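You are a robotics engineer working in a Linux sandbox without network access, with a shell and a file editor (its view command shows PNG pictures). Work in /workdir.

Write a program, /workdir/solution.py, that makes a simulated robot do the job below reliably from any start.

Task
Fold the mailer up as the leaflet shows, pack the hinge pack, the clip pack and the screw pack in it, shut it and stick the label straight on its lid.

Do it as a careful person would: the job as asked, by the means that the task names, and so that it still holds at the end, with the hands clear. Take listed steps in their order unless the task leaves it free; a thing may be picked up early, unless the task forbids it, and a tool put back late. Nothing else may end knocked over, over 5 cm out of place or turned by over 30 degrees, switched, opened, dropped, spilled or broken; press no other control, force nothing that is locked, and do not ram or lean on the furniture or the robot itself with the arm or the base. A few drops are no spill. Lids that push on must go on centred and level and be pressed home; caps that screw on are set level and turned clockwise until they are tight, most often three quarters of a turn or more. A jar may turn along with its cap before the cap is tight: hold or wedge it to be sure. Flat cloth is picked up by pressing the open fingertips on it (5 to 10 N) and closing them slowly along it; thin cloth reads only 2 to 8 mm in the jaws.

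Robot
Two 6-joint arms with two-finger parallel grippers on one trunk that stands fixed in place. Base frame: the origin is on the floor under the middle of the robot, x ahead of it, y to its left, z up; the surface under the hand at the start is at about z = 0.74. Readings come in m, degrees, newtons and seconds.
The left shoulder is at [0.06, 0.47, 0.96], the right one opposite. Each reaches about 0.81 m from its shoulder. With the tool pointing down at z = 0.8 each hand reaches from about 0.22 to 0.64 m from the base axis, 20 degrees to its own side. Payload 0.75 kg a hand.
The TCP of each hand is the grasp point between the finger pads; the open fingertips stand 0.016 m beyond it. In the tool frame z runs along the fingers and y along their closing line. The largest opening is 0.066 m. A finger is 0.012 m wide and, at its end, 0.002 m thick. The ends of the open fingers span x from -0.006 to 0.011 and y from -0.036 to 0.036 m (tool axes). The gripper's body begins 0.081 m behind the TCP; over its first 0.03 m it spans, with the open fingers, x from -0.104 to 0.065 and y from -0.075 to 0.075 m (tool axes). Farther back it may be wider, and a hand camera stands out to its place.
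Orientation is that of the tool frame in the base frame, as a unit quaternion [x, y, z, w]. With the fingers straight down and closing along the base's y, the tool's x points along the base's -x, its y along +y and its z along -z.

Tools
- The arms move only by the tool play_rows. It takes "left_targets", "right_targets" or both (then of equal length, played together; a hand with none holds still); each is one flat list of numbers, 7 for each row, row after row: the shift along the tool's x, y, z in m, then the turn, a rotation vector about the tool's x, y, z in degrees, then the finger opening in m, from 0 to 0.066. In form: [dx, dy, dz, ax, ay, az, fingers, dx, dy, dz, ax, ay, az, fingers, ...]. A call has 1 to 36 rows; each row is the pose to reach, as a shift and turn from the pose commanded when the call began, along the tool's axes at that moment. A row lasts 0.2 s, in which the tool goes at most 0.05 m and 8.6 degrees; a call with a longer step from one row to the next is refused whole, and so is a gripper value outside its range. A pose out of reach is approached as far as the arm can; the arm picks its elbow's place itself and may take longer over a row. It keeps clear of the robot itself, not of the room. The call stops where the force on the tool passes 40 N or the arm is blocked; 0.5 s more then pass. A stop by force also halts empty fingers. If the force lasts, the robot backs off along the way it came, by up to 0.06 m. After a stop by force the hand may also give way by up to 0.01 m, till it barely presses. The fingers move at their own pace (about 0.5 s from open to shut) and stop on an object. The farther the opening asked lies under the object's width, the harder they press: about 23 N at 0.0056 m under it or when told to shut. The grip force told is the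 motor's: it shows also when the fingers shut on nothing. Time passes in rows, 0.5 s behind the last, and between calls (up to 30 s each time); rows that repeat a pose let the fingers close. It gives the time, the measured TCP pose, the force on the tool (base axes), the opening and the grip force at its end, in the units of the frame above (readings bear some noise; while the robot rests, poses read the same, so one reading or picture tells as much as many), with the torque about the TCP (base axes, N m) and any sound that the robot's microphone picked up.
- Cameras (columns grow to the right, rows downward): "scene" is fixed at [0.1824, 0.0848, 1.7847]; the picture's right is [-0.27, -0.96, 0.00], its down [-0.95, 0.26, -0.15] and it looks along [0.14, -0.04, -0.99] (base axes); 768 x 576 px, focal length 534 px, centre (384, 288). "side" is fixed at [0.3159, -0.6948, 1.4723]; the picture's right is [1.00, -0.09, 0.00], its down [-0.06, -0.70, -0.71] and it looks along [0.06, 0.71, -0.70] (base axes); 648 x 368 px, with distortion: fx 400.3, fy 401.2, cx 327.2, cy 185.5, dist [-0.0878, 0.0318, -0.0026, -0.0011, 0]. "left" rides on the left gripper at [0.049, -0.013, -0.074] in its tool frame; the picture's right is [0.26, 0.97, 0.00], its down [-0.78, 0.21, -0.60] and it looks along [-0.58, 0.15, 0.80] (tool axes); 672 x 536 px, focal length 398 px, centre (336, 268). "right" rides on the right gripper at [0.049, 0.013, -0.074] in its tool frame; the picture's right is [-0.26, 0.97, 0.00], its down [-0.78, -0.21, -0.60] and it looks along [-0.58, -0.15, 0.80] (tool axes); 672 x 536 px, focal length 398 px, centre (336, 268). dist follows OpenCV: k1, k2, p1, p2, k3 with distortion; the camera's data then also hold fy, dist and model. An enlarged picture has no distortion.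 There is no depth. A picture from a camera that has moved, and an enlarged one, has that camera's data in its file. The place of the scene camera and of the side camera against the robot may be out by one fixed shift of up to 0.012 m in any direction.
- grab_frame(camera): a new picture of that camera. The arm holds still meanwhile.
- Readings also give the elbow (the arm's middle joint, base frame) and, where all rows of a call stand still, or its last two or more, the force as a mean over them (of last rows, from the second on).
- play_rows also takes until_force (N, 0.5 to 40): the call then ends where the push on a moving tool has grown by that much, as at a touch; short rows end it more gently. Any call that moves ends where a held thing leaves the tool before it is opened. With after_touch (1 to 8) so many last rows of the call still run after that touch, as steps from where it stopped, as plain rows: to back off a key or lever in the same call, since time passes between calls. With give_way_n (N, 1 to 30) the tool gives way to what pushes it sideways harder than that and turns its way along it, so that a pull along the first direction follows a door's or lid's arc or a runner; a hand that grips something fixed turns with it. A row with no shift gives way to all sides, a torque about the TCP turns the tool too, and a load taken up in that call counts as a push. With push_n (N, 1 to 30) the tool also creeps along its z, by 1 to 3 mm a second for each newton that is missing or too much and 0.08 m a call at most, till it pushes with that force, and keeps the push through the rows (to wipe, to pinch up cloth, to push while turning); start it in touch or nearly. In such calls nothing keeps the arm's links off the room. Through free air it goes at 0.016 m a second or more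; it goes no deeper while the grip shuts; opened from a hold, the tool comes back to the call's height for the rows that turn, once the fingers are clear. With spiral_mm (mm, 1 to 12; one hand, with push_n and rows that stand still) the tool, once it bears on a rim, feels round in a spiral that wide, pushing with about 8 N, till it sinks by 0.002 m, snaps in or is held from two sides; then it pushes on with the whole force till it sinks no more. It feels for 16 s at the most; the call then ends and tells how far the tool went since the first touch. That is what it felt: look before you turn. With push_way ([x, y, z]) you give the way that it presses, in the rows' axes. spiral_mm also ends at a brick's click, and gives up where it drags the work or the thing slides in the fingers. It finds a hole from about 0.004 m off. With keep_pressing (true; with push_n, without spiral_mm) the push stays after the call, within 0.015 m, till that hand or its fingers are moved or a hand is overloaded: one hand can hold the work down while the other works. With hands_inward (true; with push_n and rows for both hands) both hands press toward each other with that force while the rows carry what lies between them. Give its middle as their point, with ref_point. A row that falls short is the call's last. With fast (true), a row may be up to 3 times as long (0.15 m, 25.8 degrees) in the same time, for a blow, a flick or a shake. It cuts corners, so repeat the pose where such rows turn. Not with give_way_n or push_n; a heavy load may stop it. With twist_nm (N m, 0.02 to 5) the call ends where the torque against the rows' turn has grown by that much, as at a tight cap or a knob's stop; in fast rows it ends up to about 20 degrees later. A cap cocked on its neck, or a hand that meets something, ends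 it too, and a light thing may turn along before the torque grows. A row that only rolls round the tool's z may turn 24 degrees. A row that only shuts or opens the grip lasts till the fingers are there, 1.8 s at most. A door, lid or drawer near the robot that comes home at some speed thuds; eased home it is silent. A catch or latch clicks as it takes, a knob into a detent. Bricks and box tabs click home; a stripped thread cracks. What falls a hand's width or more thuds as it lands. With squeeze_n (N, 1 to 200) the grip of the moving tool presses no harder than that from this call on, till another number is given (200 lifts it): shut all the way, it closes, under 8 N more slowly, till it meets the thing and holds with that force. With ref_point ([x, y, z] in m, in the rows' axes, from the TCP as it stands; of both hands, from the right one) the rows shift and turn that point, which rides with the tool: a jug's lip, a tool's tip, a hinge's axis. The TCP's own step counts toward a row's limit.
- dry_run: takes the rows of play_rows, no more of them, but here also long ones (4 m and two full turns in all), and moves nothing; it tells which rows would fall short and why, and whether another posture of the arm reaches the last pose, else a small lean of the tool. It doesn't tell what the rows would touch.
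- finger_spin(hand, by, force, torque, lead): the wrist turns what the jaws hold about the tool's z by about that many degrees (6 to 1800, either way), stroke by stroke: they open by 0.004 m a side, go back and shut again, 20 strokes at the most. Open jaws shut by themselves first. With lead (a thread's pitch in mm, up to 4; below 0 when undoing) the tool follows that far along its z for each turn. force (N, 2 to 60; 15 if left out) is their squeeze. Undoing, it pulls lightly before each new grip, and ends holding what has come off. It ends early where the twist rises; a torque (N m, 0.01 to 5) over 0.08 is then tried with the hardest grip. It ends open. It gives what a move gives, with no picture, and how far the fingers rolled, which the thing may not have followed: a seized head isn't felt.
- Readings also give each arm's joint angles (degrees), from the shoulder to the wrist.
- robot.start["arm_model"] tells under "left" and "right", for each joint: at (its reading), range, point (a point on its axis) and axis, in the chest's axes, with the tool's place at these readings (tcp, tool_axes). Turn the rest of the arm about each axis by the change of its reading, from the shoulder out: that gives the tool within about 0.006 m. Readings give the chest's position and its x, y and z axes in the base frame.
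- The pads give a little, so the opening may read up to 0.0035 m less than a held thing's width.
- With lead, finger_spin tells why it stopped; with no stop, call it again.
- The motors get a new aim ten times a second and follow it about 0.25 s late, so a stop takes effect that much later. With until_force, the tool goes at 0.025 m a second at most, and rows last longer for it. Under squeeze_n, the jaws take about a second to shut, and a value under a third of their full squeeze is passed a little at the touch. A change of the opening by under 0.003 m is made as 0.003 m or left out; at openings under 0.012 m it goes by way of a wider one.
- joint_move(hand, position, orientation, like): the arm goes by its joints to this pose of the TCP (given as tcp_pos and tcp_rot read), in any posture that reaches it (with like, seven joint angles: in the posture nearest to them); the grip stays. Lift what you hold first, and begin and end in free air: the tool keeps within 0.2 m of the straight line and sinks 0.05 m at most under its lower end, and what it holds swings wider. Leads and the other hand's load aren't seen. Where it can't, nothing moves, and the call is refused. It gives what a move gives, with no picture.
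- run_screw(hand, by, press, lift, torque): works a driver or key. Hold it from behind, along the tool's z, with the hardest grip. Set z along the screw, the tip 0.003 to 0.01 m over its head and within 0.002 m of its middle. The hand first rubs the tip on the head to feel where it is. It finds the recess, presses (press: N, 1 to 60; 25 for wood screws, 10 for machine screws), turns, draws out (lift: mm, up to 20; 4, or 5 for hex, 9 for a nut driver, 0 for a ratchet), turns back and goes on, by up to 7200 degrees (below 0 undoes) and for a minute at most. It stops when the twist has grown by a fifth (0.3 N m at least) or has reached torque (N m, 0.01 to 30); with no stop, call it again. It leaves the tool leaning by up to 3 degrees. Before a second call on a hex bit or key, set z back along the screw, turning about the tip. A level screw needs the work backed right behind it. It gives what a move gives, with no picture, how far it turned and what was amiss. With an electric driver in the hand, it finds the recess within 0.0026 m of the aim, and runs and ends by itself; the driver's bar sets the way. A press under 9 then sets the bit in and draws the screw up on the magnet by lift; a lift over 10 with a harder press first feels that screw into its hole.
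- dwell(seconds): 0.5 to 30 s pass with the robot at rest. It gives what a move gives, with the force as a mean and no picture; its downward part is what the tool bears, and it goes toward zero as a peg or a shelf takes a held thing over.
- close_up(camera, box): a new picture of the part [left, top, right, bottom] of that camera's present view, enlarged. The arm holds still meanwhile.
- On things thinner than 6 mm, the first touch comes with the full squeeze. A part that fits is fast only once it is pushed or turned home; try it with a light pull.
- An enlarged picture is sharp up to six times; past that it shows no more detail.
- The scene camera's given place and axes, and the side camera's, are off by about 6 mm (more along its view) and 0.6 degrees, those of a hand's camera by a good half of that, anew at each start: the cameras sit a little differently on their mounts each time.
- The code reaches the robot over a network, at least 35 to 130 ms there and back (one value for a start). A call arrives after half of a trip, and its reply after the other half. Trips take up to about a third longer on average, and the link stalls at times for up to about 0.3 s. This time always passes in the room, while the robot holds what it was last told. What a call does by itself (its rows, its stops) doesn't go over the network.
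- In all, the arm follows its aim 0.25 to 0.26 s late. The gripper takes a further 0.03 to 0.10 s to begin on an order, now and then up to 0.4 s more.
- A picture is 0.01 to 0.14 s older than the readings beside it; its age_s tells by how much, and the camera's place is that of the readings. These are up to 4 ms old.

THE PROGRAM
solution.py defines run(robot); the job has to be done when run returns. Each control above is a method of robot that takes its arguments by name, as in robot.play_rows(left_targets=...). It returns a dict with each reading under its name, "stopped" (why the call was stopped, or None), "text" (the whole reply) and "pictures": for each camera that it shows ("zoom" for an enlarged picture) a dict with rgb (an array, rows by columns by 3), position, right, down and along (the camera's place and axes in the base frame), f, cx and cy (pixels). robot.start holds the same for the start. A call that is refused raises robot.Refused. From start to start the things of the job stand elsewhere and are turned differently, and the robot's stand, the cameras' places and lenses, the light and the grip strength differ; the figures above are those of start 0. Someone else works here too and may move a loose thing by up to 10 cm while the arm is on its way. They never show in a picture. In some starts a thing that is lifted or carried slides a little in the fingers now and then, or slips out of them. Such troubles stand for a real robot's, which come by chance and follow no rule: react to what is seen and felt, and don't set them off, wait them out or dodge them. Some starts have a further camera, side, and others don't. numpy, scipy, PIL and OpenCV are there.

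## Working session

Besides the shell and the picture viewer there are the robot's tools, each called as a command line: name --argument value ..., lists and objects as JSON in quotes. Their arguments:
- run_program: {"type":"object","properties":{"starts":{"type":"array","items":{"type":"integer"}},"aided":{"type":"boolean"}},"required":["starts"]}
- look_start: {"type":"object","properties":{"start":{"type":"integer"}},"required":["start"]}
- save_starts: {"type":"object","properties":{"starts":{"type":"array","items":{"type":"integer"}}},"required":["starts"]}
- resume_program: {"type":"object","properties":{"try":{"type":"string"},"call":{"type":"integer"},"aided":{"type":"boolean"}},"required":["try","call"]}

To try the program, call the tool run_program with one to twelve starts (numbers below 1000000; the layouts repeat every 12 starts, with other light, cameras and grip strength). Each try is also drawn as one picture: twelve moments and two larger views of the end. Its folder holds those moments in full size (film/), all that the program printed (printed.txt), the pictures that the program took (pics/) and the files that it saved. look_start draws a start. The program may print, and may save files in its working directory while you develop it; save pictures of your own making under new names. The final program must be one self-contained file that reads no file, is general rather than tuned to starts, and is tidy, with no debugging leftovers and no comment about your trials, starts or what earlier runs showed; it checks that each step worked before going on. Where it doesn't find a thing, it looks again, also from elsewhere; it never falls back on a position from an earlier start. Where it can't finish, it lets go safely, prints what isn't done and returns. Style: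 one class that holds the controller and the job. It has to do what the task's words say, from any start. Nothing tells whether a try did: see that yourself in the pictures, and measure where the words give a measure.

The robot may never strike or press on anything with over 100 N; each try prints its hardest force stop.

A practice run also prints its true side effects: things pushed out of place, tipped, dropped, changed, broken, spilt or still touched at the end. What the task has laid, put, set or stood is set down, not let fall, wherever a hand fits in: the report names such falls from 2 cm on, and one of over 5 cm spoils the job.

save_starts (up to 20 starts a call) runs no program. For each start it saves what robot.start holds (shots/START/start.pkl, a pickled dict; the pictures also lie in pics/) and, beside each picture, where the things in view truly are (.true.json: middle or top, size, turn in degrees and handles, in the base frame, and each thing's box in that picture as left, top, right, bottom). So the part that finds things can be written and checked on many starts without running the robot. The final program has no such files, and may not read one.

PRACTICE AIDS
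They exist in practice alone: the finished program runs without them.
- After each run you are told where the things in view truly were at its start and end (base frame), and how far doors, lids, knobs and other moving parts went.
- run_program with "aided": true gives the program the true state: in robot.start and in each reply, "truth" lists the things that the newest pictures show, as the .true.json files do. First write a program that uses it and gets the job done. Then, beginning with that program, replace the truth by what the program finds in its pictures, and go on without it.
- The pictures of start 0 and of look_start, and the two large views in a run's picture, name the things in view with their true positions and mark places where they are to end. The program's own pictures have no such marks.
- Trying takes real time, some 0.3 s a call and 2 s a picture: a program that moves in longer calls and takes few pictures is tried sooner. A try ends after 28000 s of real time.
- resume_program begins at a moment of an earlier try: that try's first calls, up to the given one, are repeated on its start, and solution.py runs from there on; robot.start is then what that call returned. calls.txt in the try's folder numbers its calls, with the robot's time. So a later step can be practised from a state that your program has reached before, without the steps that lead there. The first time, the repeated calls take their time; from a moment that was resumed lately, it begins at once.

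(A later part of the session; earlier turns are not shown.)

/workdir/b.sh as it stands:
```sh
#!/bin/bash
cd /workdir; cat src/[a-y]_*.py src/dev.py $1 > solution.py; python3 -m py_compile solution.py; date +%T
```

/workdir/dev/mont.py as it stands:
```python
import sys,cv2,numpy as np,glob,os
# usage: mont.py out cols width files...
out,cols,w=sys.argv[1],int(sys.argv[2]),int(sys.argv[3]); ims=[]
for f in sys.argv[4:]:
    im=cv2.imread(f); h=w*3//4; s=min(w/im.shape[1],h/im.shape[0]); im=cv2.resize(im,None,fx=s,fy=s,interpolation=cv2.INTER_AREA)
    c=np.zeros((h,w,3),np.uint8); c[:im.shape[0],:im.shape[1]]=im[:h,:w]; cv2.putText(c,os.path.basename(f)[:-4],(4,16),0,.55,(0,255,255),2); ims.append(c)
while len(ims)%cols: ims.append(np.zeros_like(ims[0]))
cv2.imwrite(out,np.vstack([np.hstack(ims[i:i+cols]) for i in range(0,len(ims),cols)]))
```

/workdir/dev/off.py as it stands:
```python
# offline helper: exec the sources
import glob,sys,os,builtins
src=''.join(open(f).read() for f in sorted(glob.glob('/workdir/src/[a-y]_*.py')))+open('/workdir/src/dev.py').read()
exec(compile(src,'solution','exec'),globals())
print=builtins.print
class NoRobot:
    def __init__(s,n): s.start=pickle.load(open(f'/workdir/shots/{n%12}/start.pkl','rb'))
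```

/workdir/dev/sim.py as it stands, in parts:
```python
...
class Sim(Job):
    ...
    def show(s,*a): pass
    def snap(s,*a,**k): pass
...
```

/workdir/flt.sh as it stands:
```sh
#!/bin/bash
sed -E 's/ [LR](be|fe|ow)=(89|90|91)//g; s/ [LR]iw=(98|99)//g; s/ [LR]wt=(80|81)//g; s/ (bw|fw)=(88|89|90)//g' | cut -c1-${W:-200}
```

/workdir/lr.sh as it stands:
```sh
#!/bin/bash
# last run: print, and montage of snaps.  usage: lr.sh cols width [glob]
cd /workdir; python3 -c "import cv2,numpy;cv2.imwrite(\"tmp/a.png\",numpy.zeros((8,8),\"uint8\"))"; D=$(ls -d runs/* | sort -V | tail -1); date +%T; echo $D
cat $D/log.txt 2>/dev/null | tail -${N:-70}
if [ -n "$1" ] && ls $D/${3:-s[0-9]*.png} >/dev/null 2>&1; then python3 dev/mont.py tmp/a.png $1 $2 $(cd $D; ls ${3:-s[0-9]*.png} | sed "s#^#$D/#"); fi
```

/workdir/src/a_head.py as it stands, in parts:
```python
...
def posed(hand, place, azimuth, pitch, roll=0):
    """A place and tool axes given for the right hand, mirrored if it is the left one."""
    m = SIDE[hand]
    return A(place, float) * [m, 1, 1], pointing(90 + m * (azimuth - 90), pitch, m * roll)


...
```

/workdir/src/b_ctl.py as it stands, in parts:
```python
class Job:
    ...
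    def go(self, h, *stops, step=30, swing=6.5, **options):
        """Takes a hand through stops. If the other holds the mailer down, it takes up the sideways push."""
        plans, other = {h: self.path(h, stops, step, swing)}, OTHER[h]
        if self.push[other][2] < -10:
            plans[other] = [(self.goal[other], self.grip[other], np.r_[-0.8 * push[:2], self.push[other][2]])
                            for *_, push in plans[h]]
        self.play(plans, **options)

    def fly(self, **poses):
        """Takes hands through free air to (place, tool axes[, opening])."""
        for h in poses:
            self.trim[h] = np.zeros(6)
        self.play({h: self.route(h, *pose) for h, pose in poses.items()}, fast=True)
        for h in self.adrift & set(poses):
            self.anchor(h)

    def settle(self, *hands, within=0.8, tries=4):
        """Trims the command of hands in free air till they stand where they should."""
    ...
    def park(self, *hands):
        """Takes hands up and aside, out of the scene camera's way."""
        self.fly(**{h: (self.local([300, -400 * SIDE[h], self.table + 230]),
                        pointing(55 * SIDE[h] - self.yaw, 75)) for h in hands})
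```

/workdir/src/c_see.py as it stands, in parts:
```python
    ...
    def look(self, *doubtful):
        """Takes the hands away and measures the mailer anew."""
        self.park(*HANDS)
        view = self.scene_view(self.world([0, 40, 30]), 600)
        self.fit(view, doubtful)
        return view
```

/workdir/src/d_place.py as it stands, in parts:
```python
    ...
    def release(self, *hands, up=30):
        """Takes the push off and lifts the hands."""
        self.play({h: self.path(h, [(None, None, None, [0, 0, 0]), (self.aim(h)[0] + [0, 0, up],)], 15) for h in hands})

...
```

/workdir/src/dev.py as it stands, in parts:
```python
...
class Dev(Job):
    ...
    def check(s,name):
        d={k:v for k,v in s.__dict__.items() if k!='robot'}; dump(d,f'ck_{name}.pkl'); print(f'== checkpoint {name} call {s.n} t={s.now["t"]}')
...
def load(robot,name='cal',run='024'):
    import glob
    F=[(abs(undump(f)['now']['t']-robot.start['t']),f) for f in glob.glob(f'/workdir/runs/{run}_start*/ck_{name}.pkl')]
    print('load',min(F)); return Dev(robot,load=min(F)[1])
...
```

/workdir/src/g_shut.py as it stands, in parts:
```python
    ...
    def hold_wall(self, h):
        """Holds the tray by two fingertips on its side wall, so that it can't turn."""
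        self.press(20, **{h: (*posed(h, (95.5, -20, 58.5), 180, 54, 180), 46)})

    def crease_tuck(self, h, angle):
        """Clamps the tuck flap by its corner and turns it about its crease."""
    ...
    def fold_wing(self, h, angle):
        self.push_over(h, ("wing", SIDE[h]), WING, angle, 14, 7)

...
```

```bash
cd /workdir && ls runs/065_start4 runs/066_start4; cat > dev/e29.py <<'E'
def main(robot):
    j=load(robot,'packed','065'); s=self=j
    j.snap('start',cams=('scene','side') if 'side' in j.cams else ('scene',),at=(0,30,60))
    j.trace=1
    h='left'
    p=(*posed(h, (95.5, -20, 58.5), 180, 54, 180), 46)
    j.fly(left=(p[0]+[0,0,30],p[1],p[2]))
    j.go(h,(p[0]+[0,0,8],),step=13); j.settle(h)
    j.snap('above',cams=('left','scene'),at=(-95,-20,58),size=200)
    j.go(h,(p[0],),step=4); j.snap('touch',cams=('left','scene'),at=(-95,-20,58),size=200)
    for f in (4,8,12,16,20):
        j.go(h,(None,None,None,[0,0,-f]),(None,)); j.show('f%d'%f,h)
    j.snap('pressed',cams=('left','scene'),at=(-95,-20,58),size=200)
E
./b.sh dev/e29.py
```

```text
runs/065_start4:
calls.txt
ck_packed.pkl
film
film.png
g01_packs.pkl
g08_look.pkl
log.txt
pics
printed.txt
s01_packs.png
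s02_took_left.png
s03_put_left.png
s04_took_left.png
s05_put_left.png
s06_took_left.png
s07_put_left.png
s08_look.png
solution.py

runs/066_start4:
calls.txt
film
film.png
log.txt
pics
printed.txt
solution.py
10:09:28
```

resume_program --try "065_start4" --call 545 --aided true

```text
start 4: the program ran to its end; ended at 803 s after 18 calls; force stops 0; side effects: pk mailer left side is still touched; picture: runs/067_start4/film.png
truly, at the start (base frame, m): mailer middle [0.445, 0.052, 0.741], turned 132.0 degrees; hinge pack middle [0.326, 0.297, 0.748], turned 48.0 degrees; mailer inside top [0.442, 0.049, 0.743], turned 132.0 degrees; clip pack middle [0.466, 0.257, 0.748], turned -32.0 degrees; screw pack middle [0.52, 0.369, 0.748], turned -151.0 degrees; label middle [0.499, -0.4, 0.815], turned -89.0 degrees; mailer right inner wall middle [0.32, 0.191, 0.741], turned to 0.0 degrees (shut 90.0, open 0.0); mailer right wall top middle [0.34, 0.169, 0.741], turned to 0.0 degrees (shut 90.0, open 0.0); mailer lid middle [0.324, -0.056, 0.741], turned to -0.0 degrees (shut 90.0, open 0.0); mailer right outer wall middle [0.361, 0.146, 0.741], turned to -0.0 degrees (shut 90.0, open 0.0); mailer back wall middle [0.384, -0.002, 0.741], turned to -0.0 degrees (shut 90.0, open 0.0); mailer right front ear middle [0.425, 0.194, 0.741], turned to -0.0 degrees (shut 90.0, open 0.0); mailer left lid wing middle [0.395, -0.136, 0.741], turned to 0.0 degrees (shut 90.0, open 0.0); mailer tuck flap middle [0.268, -0.107, 0.741], turned to -0.0 degrees (shut 90.0, open 0.0); mailer left back ear middle [0.464, -0.09, 0.741], turned to 0.0 degrees (shut 90.0, open 0.0); mailer right lid wing middle [0.252, 0.023, 0.741], turned to 0.0 degrees (shut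 90.0, open 0.0)
truly, at the end (base frame, m): mailer middle [0.381, 0.046, 0.742], turned -91.0 degrees; hinge pack middle [0.386, -0.001, 0.752], turned 2.0 degrees; mailer inside top [0.385, 0.046, 0.743], turned -91.0 degrees; clip pack middle [0.389, 0.098, 0.752], turned 180.0 degrees; screw pack middle [0.384, 0.05, 0.752], turned 179.0 degrees; label middle [0.499, -0.4, 0.815], turned -89.0 degrees; mailer left wall top middle [0.382, 0.142, 0.797], turned to 80.8 degrees (shut 90.0, open 0.0); mailer left front ear middle [0.351, 0.142, 0.768], turned to 89.5 degrees (shut 90.0, open 0.0); mailer left outer wall middle [0.382, 0.145, 0.769], turned to 89.5 degrees (shut 90.0, open 0.0); mailer left inner wall middle [0.382, 0.138, 0.771], turned to 98.4 degrees (shut 90.0, open 0.0); mailer left lid wing middle [0.434, 0.153, 0.85], turned to 10.0 degrees (shut 90.0, open 0.0); mailer front wall middle [0.326, 0.047, 0.769], turned to 89.4 degrees (shut 90.0, open 0.0); mailer back wall middle [0.435, 0.046, 0.769], turned to 89.4 degrees (shut 90.0, open 0.0); mailer lid middle [0.436, 0.046, 0.849], turned to -0.2 degrees (shut 90.0, open 0.0); mailer tuck flap middle [0.437, 0.046, 0.925], turned to 0.1 degrees (shut 90.0, open 0.0); mailer right inner wall middle [0.379, -0.045, 0.771], turned to 98.7 degrees (shut 90.0, open 0.0)
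truly, parts that move: mailer right inner wall turns from 90 (shut) to 0 (open) degrees: 0 at the start, 0 to 98.7 on the way, 98.7 at the end; mailer right wall top turns from 90 (shut) to 0 (open) degrees: 0 at the start, 0 to 80.5 on the way, 80.5 at the end; mailer lid turns from 90 (shut) to 0 (open) degrees: -0 at the start, -0.2 to -0 on the way, -0.2 at the end; mailer right outer wall turns from 90 (shut) to 0 (open) degrees: -0 at the start, -0 to 89.6 on the way, 89.6 at the end; mailer back wall turns from 90 (shut) to 0 (open) degrees: -0 at the start, -0 to 89.4 on the way, 89.4 at the end; mailer right front ear turns from 90 (shut) to 0 (open) degrees: -0 at the start, -0 to 89.5 on the way, 89.5 at the end; mailer left lid wing turns from 90 (shut) to 0 (open) degrees: 0 at the start, 0 to 10 on the way, 10 at the end; mailer tuck flap turns from 90 (shut) to 0 (open) degrees: -0 at the start, -0 to 0.1 on the way, 0.1 at the end
```

```bash
cd /workdir && N=90 ./lr.sh 3 560 | ./flt.sh
```

```text
10:10:44
runs/067_start4
load (0.10000000000002274, '/workdir/runs/065_start4/ck_packed.pkl')
  ## start box [-5.  2.  1.] 0 tilt 0  Llidwing=10
   549 t=794.6 l p=[-96.1 -19.7  64. ] e=[-0.6  0.3 -2.5] F=[0. 0. 0.] op=46
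   550 t=795.4 l p=[-95.1 -21.3  65.8] e=[ 0.4 -1.3 -0.7] F=[0. 0. 0.] op=46
   551 t=796.2 l p=[-95.2 -20.1  66.8] e=[ 0.3 -0.1  0.3] F=[0. 0. 0.] op=46
  ## above box [-5.  2.  1.] 0 tilt 0  Llidwing=10
   554 t=797.4 l p=[-96.7 -19.7  58.8] e=[-1.2  0.3  0.3] F=[0. 0. 0.] op=46
  ## touch box [-5.  2.  1.] 0 tilt 0  Llidwing=10
   557 t=798.5 l p=[-97.5 -19.6  57.2] e=[-2.   0.4 -1.3] F=[ 0.  0. -4.] op=46
f4 t=798.5 l p=[-97.5 -19.6  57.2] err=[-2.   0.4 -1.3] rot=[ 0.3  0.5 -0.3] op=46.2
   558 t=799.5 l p=[-99.  -20.3  56. ] e=[-3.5 -0.3 -2.5] F=[ 0.  0. -8.] op=46
f8 t=799.5 l p=[-99.  -20.3  56. ] err=[-3.5 -0.3 -2.5] rot=[ 0.7  1.  -0.9] op=46.2
   559 t=800.4 l p=[-99.9 -20.4  55.4] e=[-4.4 -0.4 -3.1] F=[  0.   0. -12.] op=46
f12 t=800.4 l p=[-99.9 -20.4  55.4] err=[-4.4 -0.4 -3.1] rot=[ 1.1  1.4 -1.6] op=46.2
   560 t=801.4 l p=[-102.   -20.7   54.1] e=[-6.5 -0.7 -4.4] F=[  0.   0. -16.] op=46
f16 t=801.4 l p=[-102.   -20.7   54.1] err=[-6.5 -0.7 -4.4] rot=[ 1.6  2.  -2.4] op=46.0
   561 t=802.4 l p=[-104.7  -21.    52.1] e=[-9.2 -1.  -6.4] F=[  0.   0. -20.] op=46
f20 t=802.4 l p=[-104.7  -21.    52.1] err=[-9.2 -1.  -6.4] rot=[ 3.3  3.3 -4.3] op=46.2
  ## pressed box [-5.  2.  2.] 0 tilt 0  Llidwing=10
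```

View /workdir/tmp/a.png

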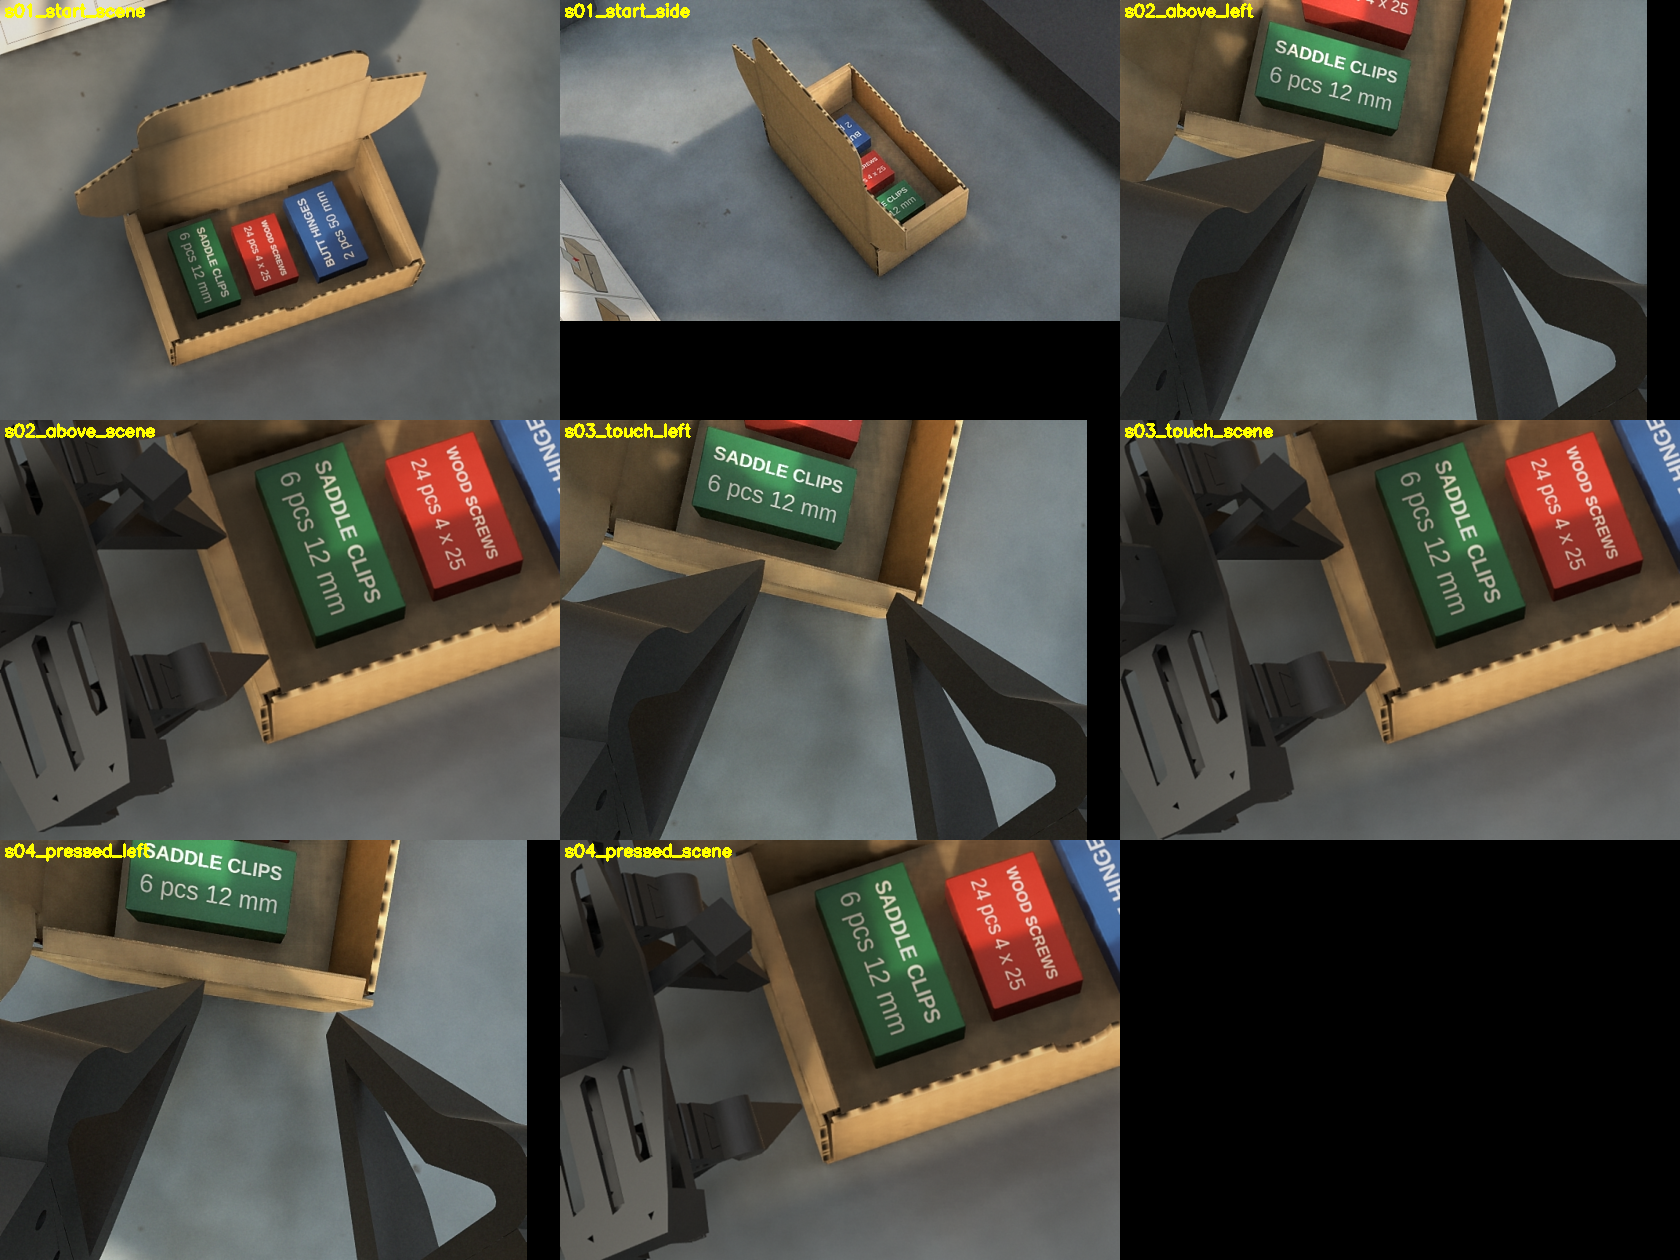

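```bash
cd /workdir && sed -i 's/posed(h, (95.5, -20, 58.5), 180, 54, 180), 46)/posed(h, (89.5, -17, 61.5), 180, 56, 180), 46)/' src/g_shut.py && cat > dev/e28.py <<'E'
def main(robot):
    j=load(robot,'packed','065'); s=self=j
    j.trace=1; j.hold_wall('left'); j.ang('held')
    j.fold_wing('right',162); j.trace=0; j.snap('wingR',at=(0,30,80))
    j.release('left',up=50); j.park('left')
    j.hold_wall('right'); j.check('wingR')
    j.trace=1; j.crease_tuck('left',116); j.snap('tucked',at=(0,30,80)); j.check('tuck')
    j.fold_wing('left',162); j.trace=0; j.snap('wingL',at=(0,30,80)); 
    j.release('right',up=50); j.look(); j.check('wingL')
E
./b.sh dev/e28.py
```

```text
10:11:18
```

resume_program --try "065_start4" --call 545 --aided true

```text
start 4: the program ran to its end; ended at 907 s after 56 calls; force stops 0; side effects: none; picture: runs/068_start4/film.png
truly, at the start (base frame, m): mailer middle [0.445, 0.052, 0.741], turned 132.0 degrees; hinge pack middle [0.326, 0.297, 0.748], turned 48.0 degrees; mailer inside top [0.442, 0.049, 0.743], turned 132.0 degrees; clip pack middle [0.466, 0.257, 0.748], turned -32.0 degrees; screw pack middle [0.52, 0.369, 0.748], turned -151.0 degrees; label middle [0.499, -0.4, 0.815], turned -89.0 degrees; mailer right inner wall middle [0.32, 0.191, 0.741], turned to 0.0 degrees (shut 90.0, open 0.0); mailer right wall top middle [0.34, 0.169, 0.741], turned to 0.0 degrees (shut 90.0, open 0.0); mailer lid middle [0.324, -0.056, 0.741], turned to -0.0 degrees (shut 90.0, open 0.0); mailer right outer wall middle [0.361, 0.146, 0.741], turned to -0.0 degrees (shut 90.0, open 0.0); mailer back wall middle [0.384, -0.002, 0.741], turned to -0.0 degrees (shut 90.0, open 0.0); mailer right front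 ear middle [0.425, 0.194, 0.741], turned to -0.0 degrees (shut 90.0, open 0.0); mailer left lid wing middle [0.395, -0.136, 0.741], turned to 0.0 degrees (shut 90.0, open 0.0); mailer tuck flap middle [0.268, -0.107, 0.741], turned to -0.0 degrees (shut 90.0, open 0.0); mailer left back ear middle [0.464, -0.09, 0.741], turned to 0.0 degrees (shut 90.0, open 0.0); mailer right lid wing middle [0.252, 0.023, 0.741], turned to 0.0 degrees (shut 90.0, open 0.0)
truly, at the end (base frame, m): mailer middle [0.357, 0.044, 0.741], turned -111.0 degrees; hinge pack middle [0.345, -0.003, 0.751], turned -18.0 degrees; mailer inside top [0.36, 0.043, 0.743], turned -111.0 degrees; clip pack middle [0.382, 0.089, 0.751], turned 160.0 degrees; screw pack middle [0.361, 0.045, 0.751], turned 159.0 degrees; label middle [0.499, -0.4, 0.815], turned -89.0 degrees; label feeder middle [0.539, -0.399, 0.777], turned -89.0 degrees; mailer left lid wing middle [0.438, 0.127, 0.849], turned to 7.5 degrees (shut 90.0, open 0.0); mailer left wall top middle [0.391, 0.133, 0.797], turned to 80.8 degrees (shut 90.0, open 0.0); mailer left outer wall middle [0.392, 0.136, 0.769], turned to 89.6 degrees (shut 90.0, open 0.0); mailer right lid wing middle [0.362, -0.073, 0.849], turned to 5.5 degrees (shut 90.0, open 0.0); mailer left inner wall middle [0.389, 0.129, 0.771], turned to 98.3 degrees (shut 90.0, open 0.0); mailer tuck flap middle [0.393, 0.03, 0.924], turned to 7.7 degrees (shut 90.0, open 0.0); mailer right wall top middle [0.323, -0.045, 0.796], turned to 93.9 degrees (shut 90.0, open 0.0); mailer front wall middle [0.306, 0.063, 0.769], turned to 89.5 degrees (shut 90.0, open 0.0); mailer right outer wall middle [0.322, -0.048, 0.769], turned to 89.5 degrees (shut 90.0, open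 0.0)
truly, parts that move: mailer right inner wall turns from 90 (shut) to 0 (open) degrees: 0 at the start, 0 to 98.7 on the way, 85.3 at the end; mailer right wall top turns from 90 (shut) to 0 (open) degrees: 0 at the start, 0 to 94 on the way, 93.9 at the end; mailer lid turns from 90 (shut) to 0 (open) degrees: -0 at the start, -0.1 to 14.4 on the way, 4.7 at the end; mailer right outer wall turns from 90 (shut) to 0 (open) degrees: -0 at the start, -0 to 90.5 on the way, 89.5 at the end; mailer back wall turns from 90 (shut) to 0 (open) degrees: -0 at the start, -0 to 91.4 on the way, 90.6 at the end; mailer right front ear turns from 90 (shut) to 0 (open) degrees: -0 at the start, -0 to 89.5 on the way, 89.5 at the end; mailer left lid wing turns from 90 (shut) to 0 (open) degrees: 0 at the start, 0 to 10 on the way, 7.5 at the end; mailer tuck flap turns from 90 (shut) to 0 (open) degrees: -0 at the start, -0.9 to 20.6 on the way, 7.7 at the end
```

```bash
cd /workdir && N=90 ./lr.sh 3 560 | ./flt.sh
```

```text
10:15:05
runs/068_start4
load (0.10000000000002274, '/workdir/runs/065_start4/ck_packed.pkl')
   547 t=794.0 l p=[-90.3 -16.1  68.2] e=[-0.8  0.9 -1.3] F=[0. 0. 0.] op=46
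   548 t=794.8 l p=[-89.  -17.4  69.2] e=[ 0.5 -0.4 -0.3] F=[0. 0. 0.] op=46
   549 t=796.6 l p=[-93.8 -18.3  61.1] e=[-4.3 -1.3 -0.4] F=[  0.   0. -20.] op=46
  ## held box [-5.  1.  8.] 0 tilt 4  Llidwing=10
   552 t=801.6 l p=[-93.7 -18.3  61.2] e=[-4.2 -1.3 -0.3] F=[ -0.  -0. -20.] op=46 | r p=[121.3  76.7 116.2] e=[-0.4 -0.7 -0.8] F=[0. 0. 0.] op=0
   553 t=807.5 l p=[-93.7 -18.2  60.5] e=[-4.2 -1.2 -1. ] F=[  0.4  -1.4 -20. ] op=46 | r p=[ 67.   58.8 118. ] e=[12.  17.   0.2] F=[-0.6  1.7 -0. ] op=0
  more -9.4 -3.3
   554 t=808.5 l p=[-94.2 -17.6  60.6] e=[-4.7 -0.6 -0.9] F=[ -0.8   1.  -20. ] op=46 | r p=[ 61.8  51.7 117.6] e=[ 6.8  9.9 -0.2] F=[ 1.  -1.2  0. ] op=0
  more -5.5 -5.3
   555 t=809.4 l p=[-94.4 -17.3  60.6] e=[-4.9 -0.3 -0.9] F=[ -1.5   2.4 -20. ] op=46 | r p=[ 60.1  48.3 116.3] e=[ 5.1  6.5 -1.5] F=[ 1.9 -3.   0.1] op=0
  more -3.4 -6.5
   556 t=810.4 l p=[-94.7 -17.3  60.5] e=[-5.2 -0.3 -1. ] F=[ -2.    3.2 -20. ] op=47 | r p=[ 58.7  46.5 115.4] e=[ 3.7  4.7 -2.4] F=[ 2.5 -4.   0.1] op=0
  more -2.5 -7.4
   557 t=811.4 l p=[-95.4 -16.7  60.5] e=[-5.9  0.3 -1. ] F=[ -2.3   3.9 -20. ] op=47 | r p=[ 57.4  45.1 116.3] e=[ 2.4  3.3 -1.5] F=[ 2.9 -4.8  0.1] op=0
  more -1.8 -8.0
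   558 t=812.4 l p=[-96.8 -15.6  60.3] e=[-7.3  1.4 -1.2] F=[ -2.6   4.3 -20. ] op=47 | r p=[ 55.   41.  115.7] e=[ 0.1 -0.8 -2.1] F=[ 3.2 -5.4  0.1] op=0
held t=822.0 r p=[ 52.7  36.3 114. ] err=[-2.2 -5.5 -3.8] rot=[ 1.  -1.5  1.7] op=0.0
  ##  box [ -2. -25.   3.] -16 tilt 1  bw=91 Llidwing=6 lid=14 Rlidwing=18
   561 t=825.0 l p=[-98.2 -15.1  60.2] e=[-8.7  1.9 -1.3] F=[ -0.  -0. -20.] op=46 | r p=[ 92.9  20.8 116.6] e=[ 1.4 -0.3 -1.6] F=[0. 0. 0.] op=0
   562 t=826.4 l p=[-98.3 -15.   60.2] e=[-8.8  2.  -1.3] F=[ -0.  -0. -20.] op=46 | r p=[157.4  22.5 144.6] e=[0.9 1.4 0.1] F=[0. 0. 0.] op=0
  ## wingR box [ -2. -26.   1.] -17 tilt 0  bw=91 Llidwing=7 lid=2 Rlidwing=9
== checkpoint wingR call 572 t=844.8
   574 t=848.7 l p=[-57.6  63.6 184.9] e=[-5.6  5.5 -0.6] F=[0. 0. 0.] op=35 | r p=[ 91.1 -16.4  59.8] e=[ 1.6  0.6 -1.7] F=[ -0.  -0. -20.] op=46
   575 t=849.5 l p=[-56.   63.9 184.9] e=[-4.   5.8 -0.6] F=[0. 0. 0.] op=35 | r p=[ 91.2 -16.5  59.8] e=[ 1.7  0.5 -1.7] F=[ -0.  -0. -20.] op=46
   576 t=850.3 l p=[-55.8  61.6 185.8] e=[-3.8  3.6  0.3] F=[0. 0. 0.] op=35 | r p=[ 91.4 -16.8  59.9] e=[ 1.9  0.2 -1.6] F=[ -0.  -0. -20.] op=46
   577 t=851.0 l p=[-55.6  61.2 186.1] e=[-3.6  3.1  0.6] F=[0. 0. 0.] op=35 | r p=[ 91.6 -16.7  59.8] e=[ 2.1  0.3 -1.7] F=[ -0.  -0. -20.] op=46
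   578 t=851.8 l p=[-55.4  61.3 185.7] e=[-3.4  3.2  0.3] F=[0. 0. 0.] op=35 | r p=[ 91.7 -16.7  59.8] e=[ 2.2  0.3 -1.7] F=[ -0.  -0. -20.] op=46
   579 t=854.0 l p=[-40.7  47.1 186.3] e=[ 11.3 -10.9   0.8] F=[0. 0. 0.] op=0 | r p=[ 91.7 -16.8  59.9] e=[ 2.2  0.2 -1.6] F=[ -0.  -0. -20.] op=46
  ## clamped box [ -2. -27.   2.] -16 tilt 0  bw=91 Llidwing=7 lid=2 Riw=95 Rlidwing=9 Rwt=84
   581 t=858.5 l p=[-56.1  43.5 173.1] e=[-4.1  8.7 23.1] F=[0.  0.8 0. ] op=0 | r p=[ 93.1 -17.4  59.4] e=[ 3.6 -0.4 -2.1] F=[ -0.   -0.6 -20. ] op=46
  ## tuck box [  0. -26.   1.] -17 tilt 0  bw=91 Llidwing=7 lid=7 Riw=94 Rlidwing=9 Rwt=86 tuckflap=21
   584 t=866.6 l p=[-48.9  31.6 171.3] e=[ 3.1 -2.7  1.6] F=[0. 0. 0.] op=0 | r p=[ 95.  -17.8  58.8] e=[ 5.5 -0.8 -2.7] F=[ -0.  -0. -20.] op=46
   585 t=868.2 l p=[-89.9  -5.7 181.5] e=[ 15.1 -13.8   1.4] F=[0. 0. 0.] op=26 | r p=[ 94.  -18.1  59. ] e=[ 4.5 -1.1 -2.5] F=[ -0.  -0. -20.] op=46
  ## tucked box [  1. -29.   1.] -15 tilt 0  bw=91 Llidwing=8 lid=6 Riw=86 Rlidwing=6 Rwt=94 tuckflap=7
== checkpoint tuck call 586 t=868.2
   588 t=876.5 l p=[-124.5   66.8  114.8] e=[ 1.1 -2.1 -2.4] F=[0. 0. 0.] op=0 | r p=[ 94.1 -18.1  59. ] e=[ 4.6 -1.1 -2.5] F=[ -0.  -0. -20.] op=46
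   589 t=877.3 l p=[-125.9   68.1  116.9] e=[-0.4 -0.7 -0.3] F=[0. 0. 0.] op=0 | r p=[ 94.1 -18.1  59. ] e=[ 4.6 -1.1 -2.5] F=[ -0.  -0. -20.] op=46
   590 t=882.7 l p=[-56.7  45.5 120.5] e=[-1.8  3.7  2.7] F=[ 0.6  1.7 -0. ] op=0 | r p=[ 94.7 -16.6  59.2] e=[ 5.2  0.4 -2.3] F=[ -0.4  -1.4 -20. ] op=47
  more -2.4 -0.9
   591 t=883.7 l p=[-57.   44.8 119.6] e=[-2.   3.   1.8] F=[ 0.1  0.9 -0. ] op=0 | r p=[ 95.  -16.7  59. ] e=[ 5.5  0.3 -2.5] F=[ -0.1  -0.7 -20. ] op=47
  more -1.7 -1.6
   592 t=884.6 l p=[-56.6  43.9 119.3] e=[-1.6  2.2  1.5] F=[-0.2  0.3 -0. ] op=0 | r p=[ 95.1 -16.6  59. ] e=[ 5.6  0.4 -2.5] F=[  0.2  -0.2 -20. ] op=47
held t=894.2 l p=[-56.1  43.1 119.9] err=[-1.1  1.3  2.1] rot=[ 0.1 -0.3  0.5] op=0.0
  ##  box [  0. -21.   2.] -20 tilt 0  Llidwing=8 lid=6 Riw=85 Rlidwing=1 Rwt=94
   595 t=896.9 l p=[-91.8  21.2 118. ] e=[-0.3  0.1 -0.3] F=[0. 0. 0.] op=0 | r p=[ 95.  -16.6  59. ] e=[ 5.5  0.4 -2.5] F=[ -0.  -0. -20.] op=46
   596 t=898.2 l p=[-155.9   23.4  145.7] e=[0.5 2.3 1.3] F=[0. 0. 0.] op=0 | r p=[ 95.  -16.7  59. ] e=[ 5.5  0.3 -2.5] F=[ -0.  -0. -20.] op=46
  ## wingL box [  0. -22.   1.] -20 tilt 0  bw=91 Llidwing=8 lid=6 Riw=85 Rlidwing=2 Rwt=94 tuckflap=8
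  ## look box [-2. -1.  1.] -1 tilt 0  Llidwing=8 Rlidwing=6 Rwt=94 tuckflap=8
     fit 0.743 [357.1  41.5] -110.0 front=91(90) back=90 tuck=70(8) frontEL=89 frontER=90 backEL=89 backER=90 wingL=97(8) wingR=97(6) outerL=90(90) outerR=90(90) topL=90(81) topR=90(94) innerL=90(98) 
== checkpoint wingL call 601 t=907.3
```

View /workdir/tmp/a.png

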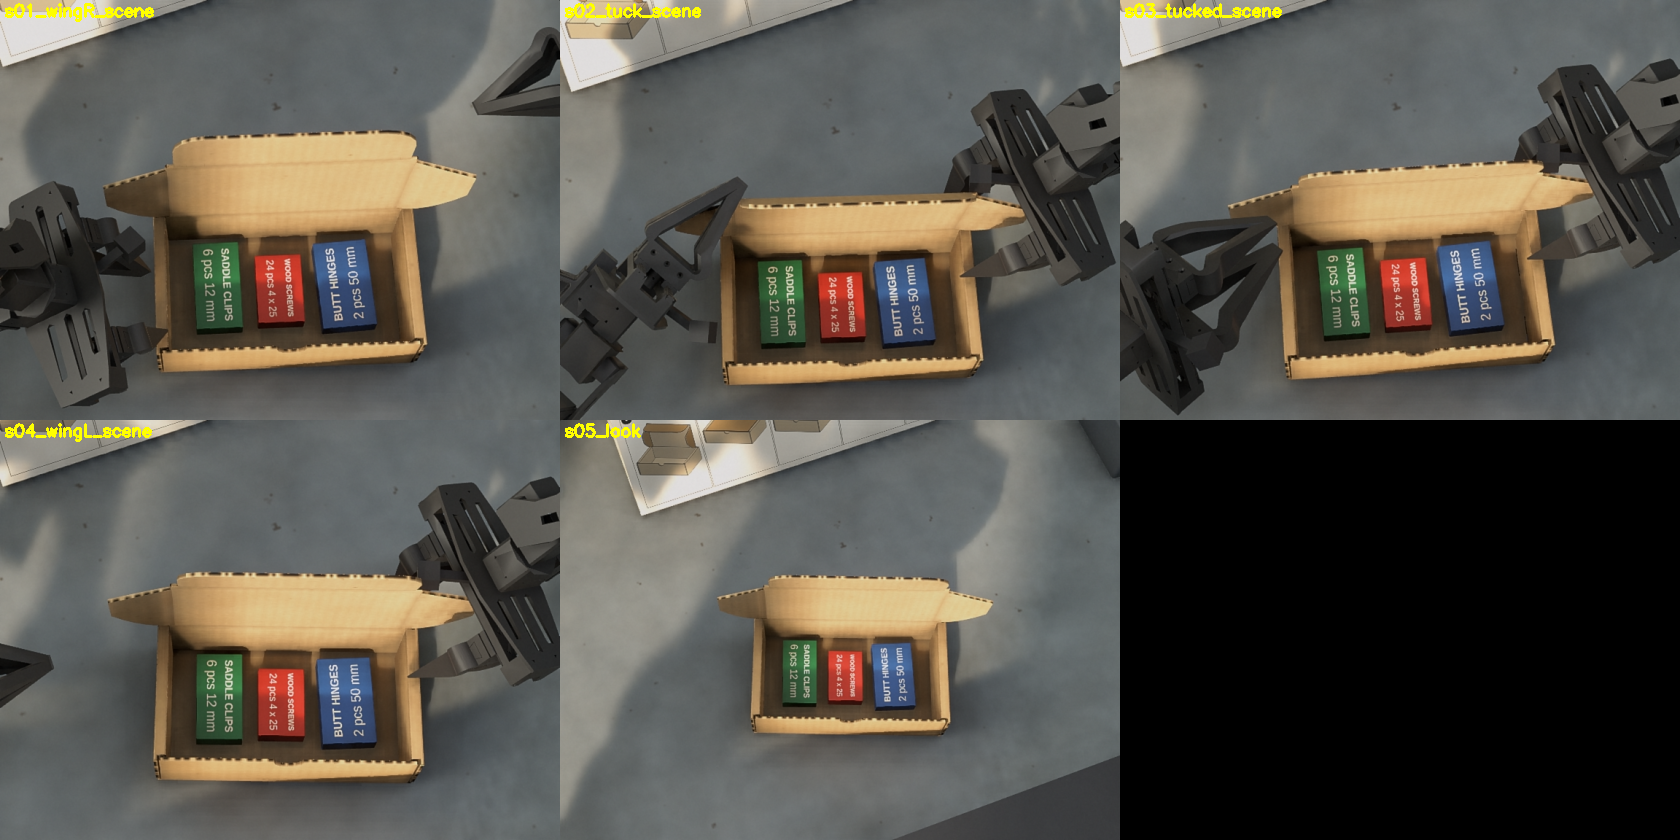

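```bash
cd /workdir && cat dev/geo.py && cat dev/e27.py && cat dev/e25.py
```

```text
exec(open('/workdir/dev/off.py').read())
from scipy.spatial import cKDTree
HAND_HULL=HAND
from functools import lru_cache
def boxpts(x,y,z,d=7):
    g=[np.linspace(a,b,max(2,int(abs(b-a)/d)+1)) for a,b in (x,y,z)]
    P=np.stack(np.meshgrid(*g,indexing='ij'),-1); m=np.ones(P.shape[:3],bool); m[1:-1,1:-1,1:-1]=False
    return P[m]
BODY={'rail':boxpts((-35,20),(-76,76),(-97,-125)),'cam':boxpts((30,64),(-24,24),(-82,-112)),'d405':np.vstack([boxpts((-104,-60),(-22,22),(-97,-150)),boxpts((-115,-30),(-22,22),(-125,-160))]),
      'body':boxpts((-38,38),(-32,32),(-125,-250),10)}
@lru_cache(None)
def cloud(op):
    c=Job.finger_points(op,np.r_[0,1.5,3:90:3]); c[...,1]=c[...,1].clip(-op/2-36,op/2+36); c[...,0]=c[...,0].clip(-32,20)
    P=[];L=[]
    for k,nm in ((0,'f-'),(1,'f+')):
        for u in (0,.25,.5,.75,1):
            for v in (0,.25,.5,.75,1):
                if u in (0,1) or v in (0,1):
                    p=(c[:,k,0,0]*(1-u)+c[:,k,1,0]*u)*(1-v)+(c[:,k,0,1]*(1-u)+c[:,k,1,1]*u)*v
                    P.append(p); L+=[f'{nm}{-z:.0f}' for z in p[:,2]]
    for n,p in BODY.items(): P.append(p); L+=[n]*len(p)
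    return np.vstack(P),A(L)
def polydist(p,poly):
    a=poly; b=np.roll(poly,-1,0); d=b-a; ok=norm(d)>1e-6; a,d,b=a[ok],d[ok],b[ok]
    r=p[:,None]-a; t=((r*d).sum(-1)/(d*d).sum(-1)).clip(0,1); dist=norm(r-t[...,None]*d).min(1)
    cross=((a[:,1]>p[:,None,1])!=(b[:,1]>p[:,None,1]))&(p[:,None,0]<a[:,0]+d[:,0]*(p[:,None,1]-a[:,1])/(d[:,1]+1e-12))
    return np.where(cross.sum(1)%2==1,0,dist)
def nm(k): return k if isinstance(k,str) else k[0].replace(' ear','E')+'LR'[k[1]>0]
def clear(j,h,place,tool,op,folds,skip=6,other=None,lim=14):
    """clearances below lim; finger points within skip of the tip ignored"""
    P,L=cloud(round(op)); keep=-P[:,2]>=skip; L=L[keep]; P=P[keep]@tool.T+place; out={}
    def note(n,d):
        i=d.argmin()
        if d[i]<lim: out[n]=(round(float(d[i]),1),str(L[i]))
    for k,(ax,sh,poly) in panels(folds).items():
        q=(P-sh)@ax; near=abs(q[:,2]-1.5)<lim+2
        if ax[2,2]>.9999 and abs(sh[2])<.01: continue
        d=np.full(len(P),99.)
        if near.any(): d[near]=np.hypot(polydist(q[near,:2],poly),q[near,2]-1.5)-1.5
        note(nm(k),d)
    note('table',P[:,2]+np.where(np.char.startswith(L,'f'),lim-1,-3))
    W=j.world(P)
    note('stand',np.hypot((W[:,0]-180).clip(0),(W[:,2]-833).clip(0)))
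    note('leaflet',(615+(W[:,2]-740)*.45-W[:,0])*.9+(abs(W[:,1])-260).clip(0))
    note('feeder',np.sqrt((W[:,1]+266).clip(0)**2+(W[:,2]-818).clip(0)**2+(325-W[:,0]).clip(0)**2))
    note('packs',np.hypot((175-W[:,1]).clip(0),(W[:,2]-757).clip(0))+2)
    if other is not None:
        Q=cloud(round(other[2]))[0]@other[1].T+other[0]; note('hand',cKDTree(Q).query(P)[0]-15)
    q=j.solve(h,A(place,float),tool)
    if q is None: out['REACH']=(-99,'')
    else:
        m=np.minimum(q-JOINT_MIN,JOINT_MAX-q); m[2]=q[2]-22; 
        if m.min()<8: out['joint']=(round(float(m.min()),1),int(m.argmin()))
        if abs(q[4])<15: out['sing']=(round(abs(q[4])),'')
    return out,q
def draw(j,hands,folds,eye=(300,-500,400),at=(0,20,50),f=900,size=(520,420)):
    eye=A(eye,float); z=A(at)-eye; z/=norm(z); x=np.cross(z,[0,1e-3,1]); x/=norm(x); R=np.c_[x,np.cross(z,x),z]
    pr=lambda P:(lambda q:(q[:,:2]/q[:,2:]*f+A(size)/2,q[:,2]))((P-eye)@R)
    im=np.full((size[1],size[0],3),235,np.uint8); items=[]
    for k,(ax,sh,poly) in panels(folds).items():
        u,d=pr(np.c_[poly,np.full(len(poly),1.5)]@ax.T+sh); s=.6+.4*abs(ax[:,2]@[.3,-.5,.8])
        items.append((d.mean()+(1e3 if ax[2,2]>.999 else 0),u,(110*s,170*s,220*s)))
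    for place,tool,op in hands:
        P,L=cloud(round(op)); G=A([l[:2] for l in L])
        for g in set(G):
            u,d=pr(P[G==g]@tool.T+place); items.append((d.mean(),cv2.convexHull(u.astype(np.float32))[:,0],(90,90,90) if g[0]=='f' else (170,150,150)))
    for d,u,c in sorted(items,key=lambda t:-t[0]):
        u=np.round(u).astype(np.int32); o=im.copy(); cv2.fillPoly(o,[u],c); im=cv2.addWeighted(o,.8,im,.2,0); cv2.polylines(im,[u],True,(0,0,0),1,cv2.LINE_AA)
    return im
def sheet(ims,cols=3,path='/workdir/tmp/a.png'):
    ims=ims+[ims[0]*0]*(-len(ims)%cols); cv2.imwrite(path,np.vstack([np.hstack(ims[i:i+cols]) for i in range(0,len(ims),cols)]))
J=Job(NoRobot(0)); J.origin=A([335,-20,740.]); J.yaw=-90.
def main(robot):
    j=load(robot,'right','064'); s=self=j; h='left'
    v=j.scene_view(A([430,300,j.table]),720); j.keep('packs',v)
    j.ang()
    P={n:j.find_pack(v,n) for n in PACKS}
    for n,p in P.items(): print(n,p,p[0][:2]-1000*A(j.T[n]['centre'][:2]),wrap(p[1]-j.T[n]['yaw'],180))
    for n in PACKS:
        j.trace=1
        size=j.take_pack(h,n,*P[n][:2]); j.snap('took',cams=('left',))
        j.put_pack(h,n,size); j.trace=0; j.snap('put',cams=('left',))
        t=j.T[n]; print('   -->',n,j.local(1000*A(t['centre'])),t['yaw']-j.yaw,t['tilt'])
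    v=j.look()
    for n in PACKS:
        p=j.find_pack(v,n); t=j.T[n]; print(n,j.local(p[0]),p[1]-j.yaw,p[2],j.cost,'true',j.local(1000*A(t['centre'])),t['yaw']-j.yaw)
    j.check('packed')
def main(robot):
    j=load(robot,'left','061'); s=j
    j.folds.update({(n,1):-20 for n in EARS})
    j.bring(380,40); j.look(); j.check('moved')
    j.hold_end('left'); j.ang('held')
    for n in EARS: j.fold_ear('right',n,149); j.ang(n)
    j.check('ears')
    j.raise_side('right'); j.ang('rest'); j.check('raised')
    j.roll_side('right'); j.ang('rolled'); j.lock_side('right')
    j.release('left',up=80)
    j.look(); j.check('right')
```

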